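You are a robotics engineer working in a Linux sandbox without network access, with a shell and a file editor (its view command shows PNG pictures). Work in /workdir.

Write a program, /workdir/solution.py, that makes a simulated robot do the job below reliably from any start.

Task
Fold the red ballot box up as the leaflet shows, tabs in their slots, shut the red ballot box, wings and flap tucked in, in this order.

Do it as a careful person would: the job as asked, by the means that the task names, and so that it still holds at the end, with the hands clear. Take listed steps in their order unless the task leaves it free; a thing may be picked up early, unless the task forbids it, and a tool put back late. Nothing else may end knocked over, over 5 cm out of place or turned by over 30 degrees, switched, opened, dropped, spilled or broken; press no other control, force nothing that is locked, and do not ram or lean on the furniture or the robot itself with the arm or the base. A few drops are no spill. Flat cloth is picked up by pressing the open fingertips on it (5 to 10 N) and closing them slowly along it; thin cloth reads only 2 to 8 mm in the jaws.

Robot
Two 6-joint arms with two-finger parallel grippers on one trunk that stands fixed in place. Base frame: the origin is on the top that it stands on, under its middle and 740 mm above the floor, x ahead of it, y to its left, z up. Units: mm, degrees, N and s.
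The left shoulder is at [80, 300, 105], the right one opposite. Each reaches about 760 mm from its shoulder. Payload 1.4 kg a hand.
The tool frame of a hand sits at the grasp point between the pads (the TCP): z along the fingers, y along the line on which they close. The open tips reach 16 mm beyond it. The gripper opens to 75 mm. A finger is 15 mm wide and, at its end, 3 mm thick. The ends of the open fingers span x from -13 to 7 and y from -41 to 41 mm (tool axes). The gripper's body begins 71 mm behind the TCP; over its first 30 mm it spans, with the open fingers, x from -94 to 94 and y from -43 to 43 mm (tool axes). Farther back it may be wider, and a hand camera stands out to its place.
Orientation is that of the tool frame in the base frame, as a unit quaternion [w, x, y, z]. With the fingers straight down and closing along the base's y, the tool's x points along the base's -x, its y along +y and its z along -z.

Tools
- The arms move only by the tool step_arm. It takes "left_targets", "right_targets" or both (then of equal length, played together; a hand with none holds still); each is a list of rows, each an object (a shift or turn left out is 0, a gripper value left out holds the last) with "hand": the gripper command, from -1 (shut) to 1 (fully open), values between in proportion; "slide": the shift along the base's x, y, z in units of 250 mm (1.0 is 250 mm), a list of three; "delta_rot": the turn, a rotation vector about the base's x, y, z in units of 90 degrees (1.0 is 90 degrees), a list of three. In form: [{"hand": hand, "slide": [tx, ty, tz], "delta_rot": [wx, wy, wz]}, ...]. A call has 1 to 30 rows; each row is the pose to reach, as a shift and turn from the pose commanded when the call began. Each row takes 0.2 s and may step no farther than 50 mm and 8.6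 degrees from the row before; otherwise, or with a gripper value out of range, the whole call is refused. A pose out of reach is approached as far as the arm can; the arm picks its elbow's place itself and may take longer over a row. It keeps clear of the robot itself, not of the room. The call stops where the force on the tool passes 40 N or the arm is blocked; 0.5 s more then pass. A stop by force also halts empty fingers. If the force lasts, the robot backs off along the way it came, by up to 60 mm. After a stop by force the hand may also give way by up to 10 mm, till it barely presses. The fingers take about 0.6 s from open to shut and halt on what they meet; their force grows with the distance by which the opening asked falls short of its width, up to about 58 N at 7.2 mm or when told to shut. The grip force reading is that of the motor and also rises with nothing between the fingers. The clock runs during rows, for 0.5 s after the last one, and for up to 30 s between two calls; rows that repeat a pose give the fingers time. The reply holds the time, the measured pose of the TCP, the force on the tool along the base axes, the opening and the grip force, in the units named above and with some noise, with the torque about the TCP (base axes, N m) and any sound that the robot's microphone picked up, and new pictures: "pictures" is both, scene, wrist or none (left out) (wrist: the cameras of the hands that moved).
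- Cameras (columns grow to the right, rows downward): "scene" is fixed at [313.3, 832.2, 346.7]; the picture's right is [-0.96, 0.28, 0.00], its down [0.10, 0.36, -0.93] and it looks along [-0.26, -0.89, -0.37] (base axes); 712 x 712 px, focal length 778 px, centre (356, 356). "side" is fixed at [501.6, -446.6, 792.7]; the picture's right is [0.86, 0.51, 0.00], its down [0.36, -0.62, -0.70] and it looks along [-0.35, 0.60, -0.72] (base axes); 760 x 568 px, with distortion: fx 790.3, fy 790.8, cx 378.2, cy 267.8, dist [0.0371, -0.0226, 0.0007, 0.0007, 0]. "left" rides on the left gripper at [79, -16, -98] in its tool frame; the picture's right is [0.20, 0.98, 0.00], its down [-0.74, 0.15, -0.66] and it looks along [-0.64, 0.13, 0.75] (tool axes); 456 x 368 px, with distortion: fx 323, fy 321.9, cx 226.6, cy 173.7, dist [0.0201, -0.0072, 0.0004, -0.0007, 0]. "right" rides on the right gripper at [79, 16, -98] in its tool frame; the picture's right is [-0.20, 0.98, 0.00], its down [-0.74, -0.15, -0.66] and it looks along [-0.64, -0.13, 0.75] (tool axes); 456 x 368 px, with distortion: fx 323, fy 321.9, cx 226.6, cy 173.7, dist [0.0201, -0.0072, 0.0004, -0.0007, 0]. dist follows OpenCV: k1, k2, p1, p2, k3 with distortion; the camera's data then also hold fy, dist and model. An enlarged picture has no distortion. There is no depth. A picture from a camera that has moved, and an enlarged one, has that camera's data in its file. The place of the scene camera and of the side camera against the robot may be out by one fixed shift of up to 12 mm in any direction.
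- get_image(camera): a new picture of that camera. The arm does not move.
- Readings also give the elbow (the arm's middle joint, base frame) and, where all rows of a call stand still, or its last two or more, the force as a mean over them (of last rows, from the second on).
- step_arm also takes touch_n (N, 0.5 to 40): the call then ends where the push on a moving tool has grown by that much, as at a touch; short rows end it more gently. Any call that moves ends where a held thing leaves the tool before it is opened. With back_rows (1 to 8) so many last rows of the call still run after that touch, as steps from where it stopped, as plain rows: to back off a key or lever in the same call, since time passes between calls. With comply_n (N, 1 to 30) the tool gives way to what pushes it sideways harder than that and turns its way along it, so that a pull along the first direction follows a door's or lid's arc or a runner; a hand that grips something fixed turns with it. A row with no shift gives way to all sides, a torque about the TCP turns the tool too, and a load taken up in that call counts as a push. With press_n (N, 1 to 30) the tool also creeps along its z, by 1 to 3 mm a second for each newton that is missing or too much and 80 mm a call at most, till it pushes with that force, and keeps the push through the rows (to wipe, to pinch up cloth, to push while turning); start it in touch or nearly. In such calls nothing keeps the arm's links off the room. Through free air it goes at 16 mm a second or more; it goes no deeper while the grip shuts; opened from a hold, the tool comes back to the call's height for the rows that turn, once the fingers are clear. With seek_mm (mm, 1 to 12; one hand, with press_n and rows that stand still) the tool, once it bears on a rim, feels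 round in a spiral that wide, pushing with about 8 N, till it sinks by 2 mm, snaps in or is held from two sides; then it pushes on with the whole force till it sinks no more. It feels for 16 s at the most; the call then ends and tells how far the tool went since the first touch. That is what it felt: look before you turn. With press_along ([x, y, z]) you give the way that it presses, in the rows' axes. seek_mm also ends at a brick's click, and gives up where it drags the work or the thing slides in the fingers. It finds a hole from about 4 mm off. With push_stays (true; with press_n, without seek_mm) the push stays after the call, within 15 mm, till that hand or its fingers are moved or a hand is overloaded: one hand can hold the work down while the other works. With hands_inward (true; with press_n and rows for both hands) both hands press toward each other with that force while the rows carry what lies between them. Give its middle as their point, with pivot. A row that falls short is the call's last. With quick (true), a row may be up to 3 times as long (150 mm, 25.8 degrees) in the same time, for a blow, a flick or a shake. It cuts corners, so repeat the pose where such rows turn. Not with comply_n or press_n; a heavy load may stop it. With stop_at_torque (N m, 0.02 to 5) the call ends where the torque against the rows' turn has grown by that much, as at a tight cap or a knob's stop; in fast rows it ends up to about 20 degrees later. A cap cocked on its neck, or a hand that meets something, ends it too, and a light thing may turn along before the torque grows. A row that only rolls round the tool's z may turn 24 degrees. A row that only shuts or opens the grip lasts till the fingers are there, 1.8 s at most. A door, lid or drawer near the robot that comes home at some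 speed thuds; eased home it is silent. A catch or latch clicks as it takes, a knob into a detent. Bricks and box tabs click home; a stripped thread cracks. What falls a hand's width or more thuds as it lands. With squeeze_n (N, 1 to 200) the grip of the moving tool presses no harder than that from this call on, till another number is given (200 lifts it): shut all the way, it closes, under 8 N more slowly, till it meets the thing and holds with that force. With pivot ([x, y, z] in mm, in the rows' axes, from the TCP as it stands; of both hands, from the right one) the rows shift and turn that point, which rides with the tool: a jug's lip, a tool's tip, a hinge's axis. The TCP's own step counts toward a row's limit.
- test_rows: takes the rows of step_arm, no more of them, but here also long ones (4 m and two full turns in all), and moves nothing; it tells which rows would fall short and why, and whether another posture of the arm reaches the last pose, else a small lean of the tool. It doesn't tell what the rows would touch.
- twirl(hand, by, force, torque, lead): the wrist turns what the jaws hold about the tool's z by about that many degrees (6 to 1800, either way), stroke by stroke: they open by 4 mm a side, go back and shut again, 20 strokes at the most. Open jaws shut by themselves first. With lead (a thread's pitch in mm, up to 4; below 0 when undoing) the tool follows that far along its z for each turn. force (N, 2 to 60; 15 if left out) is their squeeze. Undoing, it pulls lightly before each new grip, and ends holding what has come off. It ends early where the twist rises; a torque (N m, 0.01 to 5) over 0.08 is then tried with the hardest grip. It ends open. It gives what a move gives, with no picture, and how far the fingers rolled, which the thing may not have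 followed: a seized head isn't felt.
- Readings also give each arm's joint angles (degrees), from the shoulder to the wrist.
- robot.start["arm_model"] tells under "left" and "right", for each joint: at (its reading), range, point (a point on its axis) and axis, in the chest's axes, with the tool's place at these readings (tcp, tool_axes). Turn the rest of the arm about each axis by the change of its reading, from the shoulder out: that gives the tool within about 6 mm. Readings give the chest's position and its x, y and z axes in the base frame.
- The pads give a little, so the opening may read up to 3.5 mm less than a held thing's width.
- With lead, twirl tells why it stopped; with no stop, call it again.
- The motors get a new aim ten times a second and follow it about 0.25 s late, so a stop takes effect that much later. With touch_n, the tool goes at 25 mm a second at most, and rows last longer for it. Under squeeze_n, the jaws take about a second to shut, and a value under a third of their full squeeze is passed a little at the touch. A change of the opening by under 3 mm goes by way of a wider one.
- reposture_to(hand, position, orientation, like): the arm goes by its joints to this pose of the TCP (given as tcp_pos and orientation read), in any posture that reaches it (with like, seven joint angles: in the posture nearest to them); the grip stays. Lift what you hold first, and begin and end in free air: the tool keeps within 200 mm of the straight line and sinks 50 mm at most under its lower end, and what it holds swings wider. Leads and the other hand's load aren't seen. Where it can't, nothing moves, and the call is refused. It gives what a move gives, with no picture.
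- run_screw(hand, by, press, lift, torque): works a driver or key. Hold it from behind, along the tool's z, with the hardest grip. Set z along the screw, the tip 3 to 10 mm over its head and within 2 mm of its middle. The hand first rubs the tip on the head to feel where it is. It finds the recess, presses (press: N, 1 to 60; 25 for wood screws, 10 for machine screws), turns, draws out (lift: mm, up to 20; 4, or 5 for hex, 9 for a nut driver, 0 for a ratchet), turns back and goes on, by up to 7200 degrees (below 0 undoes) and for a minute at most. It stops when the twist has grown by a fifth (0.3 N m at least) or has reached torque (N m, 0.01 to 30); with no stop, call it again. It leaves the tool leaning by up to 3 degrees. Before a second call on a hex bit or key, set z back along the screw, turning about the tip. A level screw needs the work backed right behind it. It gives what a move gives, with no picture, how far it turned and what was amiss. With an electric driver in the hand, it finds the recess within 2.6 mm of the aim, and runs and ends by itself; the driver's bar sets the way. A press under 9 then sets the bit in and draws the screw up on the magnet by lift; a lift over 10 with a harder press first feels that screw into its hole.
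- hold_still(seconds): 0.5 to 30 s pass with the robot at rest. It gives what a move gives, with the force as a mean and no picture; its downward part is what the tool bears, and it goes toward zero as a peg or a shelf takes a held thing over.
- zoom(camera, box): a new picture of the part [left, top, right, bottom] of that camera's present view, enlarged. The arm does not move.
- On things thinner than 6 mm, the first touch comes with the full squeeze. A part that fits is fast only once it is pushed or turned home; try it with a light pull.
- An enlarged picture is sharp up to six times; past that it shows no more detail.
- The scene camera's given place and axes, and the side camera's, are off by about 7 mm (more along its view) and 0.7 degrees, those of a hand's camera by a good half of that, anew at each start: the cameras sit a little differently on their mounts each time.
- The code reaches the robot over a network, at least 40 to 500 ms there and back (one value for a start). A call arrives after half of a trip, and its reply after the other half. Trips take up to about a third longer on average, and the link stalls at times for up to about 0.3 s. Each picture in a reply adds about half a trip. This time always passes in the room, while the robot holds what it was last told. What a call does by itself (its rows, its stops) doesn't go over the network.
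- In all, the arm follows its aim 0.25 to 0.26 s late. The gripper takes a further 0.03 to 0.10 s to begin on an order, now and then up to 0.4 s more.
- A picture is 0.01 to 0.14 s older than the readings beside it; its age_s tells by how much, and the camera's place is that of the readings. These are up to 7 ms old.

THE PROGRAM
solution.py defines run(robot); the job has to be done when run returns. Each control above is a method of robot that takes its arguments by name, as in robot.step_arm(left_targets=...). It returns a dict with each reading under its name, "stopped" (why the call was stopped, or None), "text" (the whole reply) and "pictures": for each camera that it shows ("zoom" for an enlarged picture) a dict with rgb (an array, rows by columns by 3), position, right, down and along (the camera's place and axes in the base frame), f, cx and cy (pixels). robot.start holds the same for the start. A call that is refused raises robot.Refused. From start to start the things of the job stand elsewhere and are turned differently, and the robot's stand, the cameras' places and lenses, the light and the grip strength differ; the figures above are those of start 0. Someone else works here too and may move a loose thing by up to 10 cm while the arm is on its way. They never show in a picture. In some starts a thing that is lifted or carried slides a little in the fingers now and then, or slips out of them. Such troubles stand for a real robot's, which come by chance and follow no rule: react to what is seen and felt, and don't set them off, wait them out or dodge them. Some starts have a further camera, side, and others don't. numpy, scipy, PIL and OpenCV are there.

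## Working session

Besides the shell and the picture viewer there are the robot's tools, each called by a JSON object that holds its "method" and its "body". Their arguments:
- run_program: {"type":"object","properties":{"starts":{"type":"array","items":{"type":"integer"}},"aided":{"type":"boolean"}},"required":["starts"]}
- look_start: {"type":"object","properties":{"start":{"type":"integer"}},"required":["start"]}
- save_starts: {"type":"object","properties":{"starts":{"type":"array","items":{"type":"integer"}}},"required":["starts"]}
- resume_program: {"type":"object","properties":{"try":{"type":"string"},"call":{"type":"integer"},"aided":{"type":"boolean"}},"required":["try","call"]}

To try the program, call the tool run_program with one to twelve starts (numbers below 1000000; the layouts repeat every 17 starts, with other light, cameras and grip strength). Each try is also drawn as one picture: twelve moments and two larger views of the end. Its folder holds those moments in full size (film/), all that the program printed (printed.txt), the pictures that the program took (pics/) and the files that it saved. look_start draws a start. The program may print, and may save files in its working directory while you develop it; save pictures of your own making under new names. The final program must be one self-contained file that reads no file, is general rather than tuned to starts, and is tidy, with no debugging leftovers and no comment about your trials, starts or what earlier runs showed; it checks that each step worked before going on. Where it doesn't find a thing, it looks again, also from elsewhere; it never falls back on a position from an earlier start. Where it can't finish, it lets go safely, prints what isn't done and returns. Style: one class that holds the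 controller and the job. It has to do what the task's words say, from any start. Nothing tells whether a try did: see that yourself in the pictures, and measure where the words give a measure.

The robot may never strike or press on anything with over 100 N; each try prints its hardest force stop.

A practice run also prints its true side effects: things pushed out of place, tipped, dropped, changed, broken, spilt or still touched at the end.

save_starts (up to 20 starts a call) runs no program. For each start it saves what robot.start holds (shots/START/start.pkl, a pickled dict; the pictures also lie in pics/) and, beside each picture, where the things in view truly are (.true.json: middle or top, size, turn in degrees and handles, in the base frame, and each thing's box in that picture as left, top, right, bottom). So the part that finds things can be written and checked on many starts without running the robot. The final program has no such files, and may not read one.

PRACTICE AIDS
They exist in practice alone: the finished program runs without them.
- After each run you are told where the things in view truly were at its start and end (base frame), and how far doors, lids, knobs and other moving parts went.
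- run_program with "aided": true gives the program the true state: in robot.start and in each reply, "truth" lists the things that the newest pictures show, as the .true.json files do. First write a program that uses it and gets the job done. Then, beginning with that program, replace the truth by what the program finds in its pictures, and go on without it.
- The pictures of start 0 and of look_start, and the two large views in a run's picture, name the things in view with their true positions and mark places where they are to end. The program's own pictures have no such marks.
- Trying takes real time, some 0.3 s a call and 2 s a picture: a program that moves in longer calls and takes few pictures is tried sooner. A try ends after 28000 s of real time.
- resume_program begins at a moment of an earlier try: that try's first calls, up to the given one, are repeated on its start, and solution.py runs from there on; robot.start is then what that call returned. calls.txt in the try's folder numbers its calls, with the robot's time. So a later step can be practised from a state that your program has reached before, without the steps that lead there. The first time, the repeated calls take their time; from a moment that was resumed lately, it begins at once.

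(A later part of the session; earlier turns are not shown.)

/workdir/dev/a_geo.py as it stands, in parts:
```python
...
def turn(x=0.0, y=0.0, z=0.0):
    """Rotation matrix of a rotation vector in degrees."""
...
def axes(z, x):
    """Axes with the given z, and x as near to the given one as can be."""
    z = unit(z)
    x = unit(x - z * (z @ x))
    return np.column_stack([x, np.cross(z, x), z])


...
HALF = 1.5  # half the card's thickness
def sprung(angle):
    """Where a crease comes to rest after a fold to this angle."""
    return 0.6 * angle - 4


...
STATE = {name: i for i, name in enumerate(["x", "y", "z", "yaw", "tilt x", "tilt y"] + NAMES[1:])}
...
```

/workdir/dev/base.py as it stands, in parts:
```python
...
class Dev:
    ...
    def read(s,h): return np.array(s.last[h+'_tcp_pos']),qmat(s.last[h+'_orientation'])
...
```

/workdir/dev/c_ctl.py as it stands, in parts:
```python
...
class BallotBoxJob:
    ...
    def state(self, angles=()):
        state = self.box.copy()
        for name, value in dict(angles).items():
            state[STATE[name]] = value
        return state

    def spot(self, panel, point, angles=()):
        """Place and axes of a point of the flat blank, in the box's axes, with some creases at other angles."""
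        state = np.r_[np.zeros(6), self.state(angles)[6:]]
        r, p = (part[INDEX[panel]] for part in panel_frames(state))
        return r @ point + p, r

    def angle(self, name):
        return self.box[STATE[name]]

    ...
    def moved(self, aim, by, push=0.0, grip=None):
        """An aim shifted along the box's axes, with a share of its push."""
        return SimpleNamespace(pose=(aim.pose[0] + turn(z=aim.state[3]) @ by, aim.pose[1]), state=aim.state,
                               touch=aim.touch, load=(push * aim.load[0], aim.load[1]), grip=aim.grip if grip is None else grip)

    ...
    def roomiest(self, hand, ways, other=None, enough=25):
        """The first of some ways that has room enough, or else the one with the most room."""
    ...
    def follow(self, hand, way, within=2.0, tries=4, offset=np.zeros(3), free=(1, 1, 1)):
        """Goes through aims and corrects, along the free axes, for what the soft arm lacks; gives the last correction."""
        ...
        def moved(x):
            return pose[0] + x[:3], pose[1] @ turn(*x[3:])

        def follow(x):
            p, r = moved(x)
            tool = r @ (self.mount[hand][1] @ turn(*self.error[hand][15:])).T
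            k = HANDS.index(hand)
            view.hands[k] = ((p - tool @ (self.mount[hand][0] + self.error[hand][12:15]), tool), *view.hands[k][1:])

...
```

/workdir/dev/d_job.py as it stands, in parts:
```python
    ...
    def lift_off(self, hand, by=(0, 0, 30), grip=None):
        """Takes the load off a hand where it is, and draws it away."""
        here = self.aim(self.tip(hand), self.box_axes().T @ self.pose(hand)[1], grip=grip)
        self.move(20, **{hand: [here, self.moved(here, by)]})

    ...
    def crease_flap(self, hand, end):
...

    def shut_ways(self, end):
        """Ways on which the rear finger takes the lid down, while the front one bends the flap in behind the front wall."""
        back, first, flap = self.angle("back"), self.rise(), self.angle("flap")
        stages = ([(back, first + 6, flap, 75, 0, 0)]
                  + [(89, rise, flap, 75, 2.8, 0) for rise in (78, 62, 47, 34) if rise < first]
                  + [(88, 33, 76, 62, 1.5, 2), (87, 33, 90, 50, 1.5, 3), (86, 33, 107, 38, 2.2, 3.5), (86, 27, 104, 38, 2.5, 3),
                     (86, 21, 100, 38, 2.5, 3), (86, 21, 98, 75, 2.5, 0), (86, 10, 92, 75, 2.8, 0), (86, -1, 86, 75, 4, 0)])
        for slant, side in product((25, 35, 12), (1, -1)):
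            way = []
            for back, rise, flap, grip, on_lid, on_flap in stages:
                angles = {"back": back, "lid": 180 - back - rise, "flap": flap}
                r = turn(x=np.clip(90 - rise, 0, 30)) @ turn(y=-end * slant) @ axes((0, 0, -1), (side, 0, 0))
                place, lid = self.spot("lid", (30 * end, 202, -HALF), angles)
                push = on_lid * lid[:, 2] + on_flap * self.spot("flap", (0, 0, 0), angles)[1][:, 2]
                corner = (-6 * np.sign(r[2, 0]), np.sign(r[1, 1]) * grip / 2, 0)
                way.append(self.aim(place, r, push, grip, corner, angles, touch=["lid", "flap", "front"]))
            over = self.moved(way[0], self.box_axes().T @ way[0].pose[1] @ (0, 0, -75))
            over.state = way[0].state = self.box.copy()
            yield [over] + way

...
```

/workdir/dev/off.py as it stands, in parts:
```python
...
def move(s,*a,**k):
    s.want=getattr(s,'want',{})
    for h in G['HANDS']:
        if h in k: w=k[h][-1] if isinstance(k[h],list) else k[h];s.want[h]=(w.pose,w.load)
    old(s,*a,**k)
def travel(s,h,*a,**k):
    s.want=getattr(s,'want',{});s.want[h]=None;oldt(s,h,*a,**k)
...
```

```bash
cd /workdir && python3 - <<'E'
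p='/workdir/dev/d_job.py';t=open(p).read()
a=t.index("    def shut_ways(self")
t=t[:a]+'''    def lid_ways(self, end, y, stages):
        """Ways on which the rear finger takes the lid down.

        A stage gives the back wall's angle, the lid's rise, the flap's angle, the opening, and the push on lid and flap."""
        for slant, side in product((25, 35, 12), (1, -1)):
            way = []
            for back, rise, flap, grip, on_lid, on_flap in stages:
                angles = {"back": back, "lid": 180 - back - rise, "flap": flap}
                r = turn(x=np.clip(90 - rise, 0, 30)) @ turn(y=-end * slant) @ axes((0, 0, -1), (side, 0, 0))
                place, lid = self.spot("lid", (20 * end, y, -HALF), angles)
                push = on_lid * lid[:, 2] + on_flap * self.spot("flap", (0, 0, 0), angles)[1][:, 2]
                corner = (-6 * np.sign(r[2, 0]), np.sign(r[1, 1]) * (grip / 2 if grip else -2), 0)
                way.append(self.aim(place, r, push, grip, corner, angles, touch=["lid", "flap", "front"]))
            yield way

    def lower_lid(self, hand, end):
        """Creases the lid: takes it nearly down and lets it come back."""
        back, first, flap = self.angle("back"), self.rise(), self.angle("flap")
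        stages = [(back, first + 9, flap, 0, 0, 0)] + [(89, a, flap, 0, 2.4, 0) for a in (76, 54, 32, 10) if a < first]
        way = self.roomiest(hand, self.lid_ways(end, 212, stages), enough=18)
        self.travel(hand, way[0])
        self.follow(hand, way[1:], 2.5, 2, free=(0, 1, 1))
        self.move(12, **{hand: [self.moved(a, (0, 0, 8)) for a in way[:-4:-1]]})
        self.box[STATE["lid"]] = sprung(80)

    def shut_lid(self, hand, end):
        """The rear finger takes the lid down, while the front one bends the flap in behind the front wall."""
        flap = self.angle("flap")
        stages = [(self.angle("back"), self.rise() + 16, flap, 75, 0, 0), (89, 34, flap, 75, 1, 0), (88, 33, 76, 62, 0.5, 2),
                  (87, 33, 90, 50, 0.5, 3), (86, 33, 107, 38, 1.2, 3), (86, 27, 104, 38, 1.8, 3), (86, 21, 100, 38, 2, 3),
                  (86, 21, 98, 75, 2, 0), (86, 10, 92, 75, 2.8, 0), (86, -1, 86, 75, 4, 0)]
        way = self.roomiest(hand, self.lid_ways(end, 202, stages), enough=18)
        self.travel(hand, way[0])
        offset = np.zeros(3)
        self.verbose=2
        for aim in way[1:]:
            offset = self.follow(hand, aim, 2.5, 2, offset, (0, 1, 1))
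        self.verbose=0
        self.lift_off(hand, (0, -25, 50))
        self.box[6:] = way[-1].state[6:]
'''
open(p,'w').write(t)
E
./mk 052 lowered;python3 dev/off.py
```

```text
/workdir/runs/052_start11/ck_lowered.pkl call 508
 plan left [95,138,51,22,66,26] z [21,49,-85] x [-98,10,-18] q [83,11,114,41,113,-14] 0.1s
```

{"method": "resume_program", "body": {"try": "052_start11", "call": 508, "aided": true}}

```text
start 11: the program ran to its end; ended at 937 s after 46 calls; force stops 0; side effects: none; picture: runs/053_start11/film.png
truly, at the start (base frame, mm): red ballot box middle [186.0, 17.0, 2.0], turned 80.0 degrees; red ballot box right inner wall middle [223.0, 212.0, 2.0], turned to 0.0 degrees (shut 90.0, open 0.0); red ballot box right front ear middle [293.0, 119.0, 2.0], turned to -0.0 degrees (shut 90.0, open 0.0); red ballot box right wall top middle [216.0, 179.0, 2.0], turned to 0.0 degrees (shut 90.0, open 0.0); red ballot box left front ear middle [250.0, -117.0, 2.0], turned to -0.0 degrees (shut 90.0, open 0.0); red ballot box right outer wall middle [210.0, 144.0, 2.0], turned to -0.0 degrees (shut 90.0, open 0.0); red ballot box left inner wall middle [150.0, -179.0, 2.0], turned to 0.0 degrees (shut 90.0, open 0.0); red ballot box left wall top middle [157.0, -146.0, 2.0], turned to 0.0 degrees (shut 90.0, open 0.0); red ballot box left outer wall middle [163.0, -111.0, 2.0], turned to -0.0 degrees (shut 90.0, open 0.0); red ballot box right back ear middle [123.0, 150.0, 2.0], turned to -0.0 degrees (shut 90.0, open 0.0); red ballot box front wall middle [273.0, 1.0, 2.0], turned to 0.0 degrees (shut 90.0, open 0.0); red ballot box left back ear middle [80.0, -86.0, 2.0], turned to 0.0 degrees (shut 90.0, open 0.0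); red ballot box right lid wing middle [34.0, 157.0, 2.0], turned to 0.0 degrees (shut 90.0, open 0.0); red ballot box back wall middle [100.0, 32.0, 2.0], turned to -0.0 degrees (shut 90.0, open 0.0)
truly, at the end (base frame, mm): red ballot box middle [236.0, -4.0, 2.0], turned -93.0 degrees; red ballot box right back ear middle [265.0, -100.0, 34.0], turned to 89.5 degrees (shut 90.0, open 0.0); red ballot box left back ear middle [275.0, 89.0, 34.0], turned to 89.5 degrees (shut 90.0, open 0.0); red ballot box right wall top middle [230.0, -99.0, 65.0], turned to 82.7 degrees (shut 90.0, open 0.0); red ballot box left wall top middle [241.0, 91.0, 65.0], turned to 85.6 degrees (shut 90.0, open 0.0); red ballot box right outer wall middle [230.0, -102.0, 33.0], turned to 89.6 degrees (shut 90.0, open 0.0); red ballot box right lid wing middle [239.0, -91.0, 39.0], turned to 88.6 degrees (shut 90.0, open 0.0); red ballot box left outer wall middle [241.0, 95.0, 33.0], turned to 89.6 degrees (shut 90.0, open 0.0); red ballot box right inner wall middle [231.0, -95.0, 34.0], turned to 97.0 degrees (shut 90.0, open 0.0); red ballot box left lid wing middle [248.0, 83.0, 39.0], turned to 89.2 degrees (shut 90.0, open 0.0); red ballot box left inner wall middle [241.0, 88.0, 34.0], turned to 93.8 degrees (shut 90.0, open 0.0); red ballot box back wall middle [295.0, -7.0, 33.0], turned to 84.8 degrees (shut 90.0, open 0.0); red ballot box lid middle [242.0, -4.0, 62.0], turned to 97.5 degrees (shut 90.0, open 0.0); red ballot box tuck flap middle [185.0, -1.0, 32.0], turned to 81.4 degrees (shut 90.0, open 0.0); red ballot box front wall middle [180.0, -1.0, 33.0], turned to 91.0 degrees (shut 90.0, open 0.0)
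truly, parts that move: red ballot box right inner wall turns from 90 (shut) to 0 (open) degrees: 0 at the start, 0 to 97.4 on the way, 97 at the end; red ballot box right front ear turns from 90 (shut) to 0 (open) degrees: -0 at the start, -0 to 89.5 on the way, 89.5 at the end; red ballot box right wall top turns from 90 (shut) to 0 (open) degrees: 0 at the start, 0 to 82.7 on the way, 82.7 at the end; red ballot box left front ear turns from 90 (shut) to 0 (open) degrees: -0 at the start, -0 to -0 on the way, -0 at the end; red ballot box right outer wall turns from 90 (shut) to 0 (open) degrees: -0 at the start, -0 to 89.8 on the way, 89.6 at the end; red ballot box left inner wall turns from 90 (shut) to 0 (open) degrees: 0 at the start, 0 to 93.8 on the way, 93.8 at the end; red ballot box left wall top turns from 90 (shut) to 0 (open) degrees: 0 at the start, 0 to 85.6 on the way, 85.6 at the end; red ballot box left outer wall turns from 90 (shut) to 0 (open) degrees: -0 at the start, -0 to 89.6 on the way, 89.6 at the end
 lack[0,2,-2]off[0,0,0]#511 L[25,-45,96]f[1,-0,1]g75 [234,-4,2] -93/0 B=91 L=72 P=56
 lack[0,2,-2]off[0,2,-1]#513 L[25,-45,96]f[0,-1,1]g75 [235,-4,2] -93/0 
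 lack[0,1,0]off[0,4,-3]#515 L[25,-44,94]f[1,-1,1]g75 [235,-4,2] -93/0 
 lack[0,5,3]off[0,4,-3]#517 L[25,-42,93]f[-0,-1,2]g62 [235,-4,2] -93/0 B=91 L=69 P=70
 lack[0,3,4]off[0,8,0]#519 L[26,-40,92]f[-1,-3,0]g62 [235,-4,2] -93/0 B=91 L=69 P=75
 lack[0,1,3]off[0,10,3]#521 L[26,-38,93]f[-2,-4,2]g62 [235,-4,2] -93/0 B=91 L=67 P=79
 lack[0,1,2]off[0,11,6]#523 L[26,-32,97]f[-2,-4,1]g50 [235,-4,2] -93/0 B=90 L=62 P=97
 lack[-0,1,-0]off[0,11,6]#525 L[26,-26,103]f[-1,-4,1]g37 [235,-4,2] -93/0 B=85 L=63 P=103
 lack[-0,-3,-2]off[0,11,6]#527 L[26,-25,97]f[0,-3,2]g38 [235,-4,2] -93/0 B=84 L=67 P=104
 lack[0,-3,-2]off[0,8,4]#529 L[26,-26,97]f[-1,-2,2]g38 [236,-4,2] -93/0 
 lack[0,-2,-2]off[0,6,2]#531 L[25,-26,96]f[0,-2,2]g39 [236,-4,2] -93/0 B=84 L=67 P=103
 lack[0,-2,-2]off[0,4,1]#533 L[25,-30,89]f[0,-1,1]g38 [236,-4,2] -93/0 B=84 L=73 P=98
 lack[0,-2,-1]off[0,2,-0]#535 L[25,-31,88]f[-1,-1,3]g39 [236,-4,2] -93/0 B=84 L=74 P=98
 lack[0,-2,-1]off[0,2,-0]#537 L[25,-46,79]f[-1,0,1]g75 [236,-4,2] -93/0 
 lack[0,-1,-1]off[0,-0,-1]#539 L[25,-48,78]f[-1,1,2]g75 [236,-4,2] -93/0 
 lack[0,-1,-2]off[0,-0,-1]#541 L[25,-52,64]f[0,1,2]g75 [236,-4,2] -93/0 B=84 L=84 P=93
 lack[0,-1,2]off[0,-0,-1]#543 L[25,-54,45]f[0,0,4]g75 [236,-4,2] -93/0 B=85 L=98 P=81
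look#546  [236,-4,2] -93/0 B=85 L=98 P=81 w+=89 w-=89
CHECK shut call 546 t 913.0 real 56
look#551  [236,-4,2] -93/0 
look#554  [236,-4,2] -93/0
```

```bash
cd /workdir
./v 3 560 'v(521|525|535|541|55[34])' '053*'
```

```text
/workdir/runs/053_start11 6
```

View /workdir/pics/m.png

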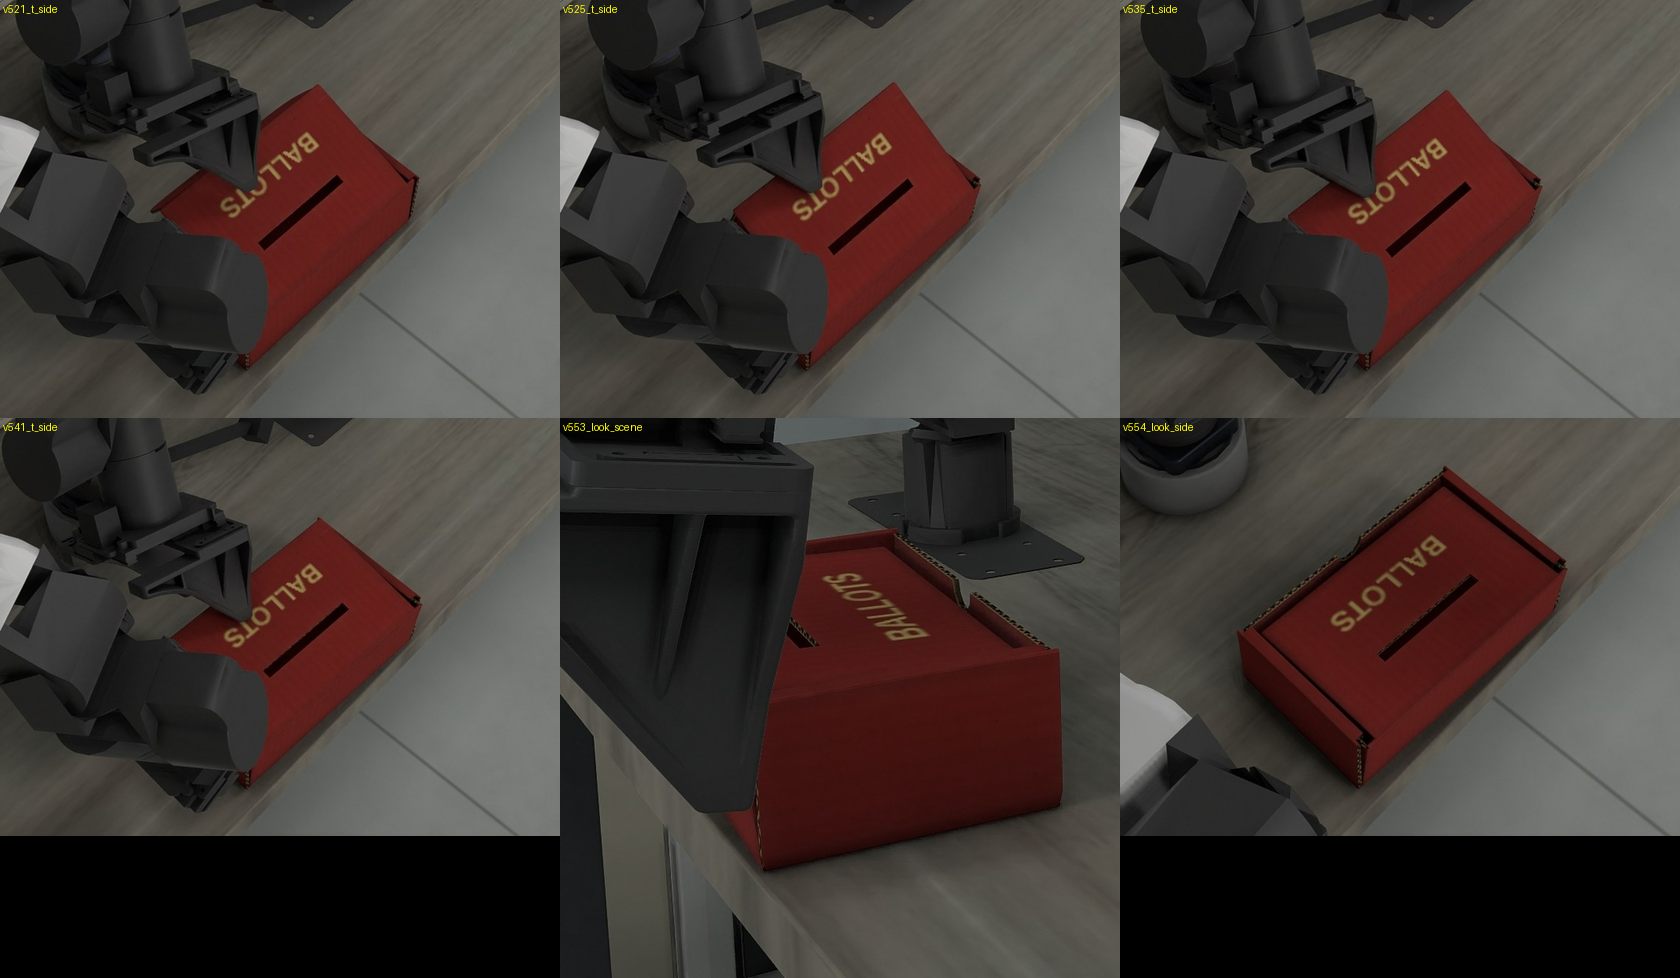

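```bash
cd /workdir; ls; wc -l dev/*.py; cat mk; cat v
```

```text
dev
mk
pics
runs
shots
solution.py
start0
v
   373 dev/a_geo.py
   177 dev/b_vis.py
    85 dev/base.py
   452 dev/c_ctl.py
    26 dev/cal1.py
    33 dev/cal2.py
    32 dev/cal3.py
   386 dev/d_job.py
    96 dev/devkit.py
    32 dev/dry.py
     6 dev/exp.py
    15 dev/geo.py
    39 dev/kin.py
    17 dev/mont.py
    27 dev/off.py
    60 dev/old_drag.py
    19 dev/rect.py
     9 dev/t_find.py
   165 dev/vis.py
  2049 total
#!/usr/bin/env python3
"mk [checkpoint.pkl]: dev build of solution.py from dev/*.py + dev/exp.py"
import sys,base64,zlib,pickle,glob
import numpy
blob='None'
if len(sys.argv)>1:
    f=sorted(glob.glob(f'/workdir/runs/{sys.argv[1]}*/ck_{sys.argv[2]}.pkl'))[-1];b=open(f,'rb').read();blob=repr(base64.b64encode(zlib.compress(b)).decode());print(f,'call',pickle.loads(b)['n'])
src=''.join(open(f'/workdir/dev/{n}.py').read() for n in('a_geo','b_vis','c_ctl','d_job','devkit','exp'))
open('/workdir/solution.py','w').write(src+'\nSTATE_BLOB='+blob+'\n');compile(src,'solution.py','exec')
#!/usr/bin/env python3
"v COLS WIDTH [regex] [rundir-glob]: montage of the newest run's saved views"
import sys,glob,re,os
sys.path.insert(0,'/workdir/dev')
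from mont import mont
d=sorted(glob.glob('/workdir/runs/'+(sys.argv[4] if len(sys.argv)>4 else '*')))[-1]
f=[x for x in sorted(glob.glob(d+'/v*.png')+glob.glob(d+'/v*.jpg')) if re.search(sys.argv[3] if len(sys.argv)>3 else '.',os.path.basename(x))]
if os.path.exists('/workdir/pics/m.png'): os.remove('/workdir/pics/m.png')
print(d,len(f));mont(f,cols=int(sys.argv[1]),w=int(sys.argv[2]))
```

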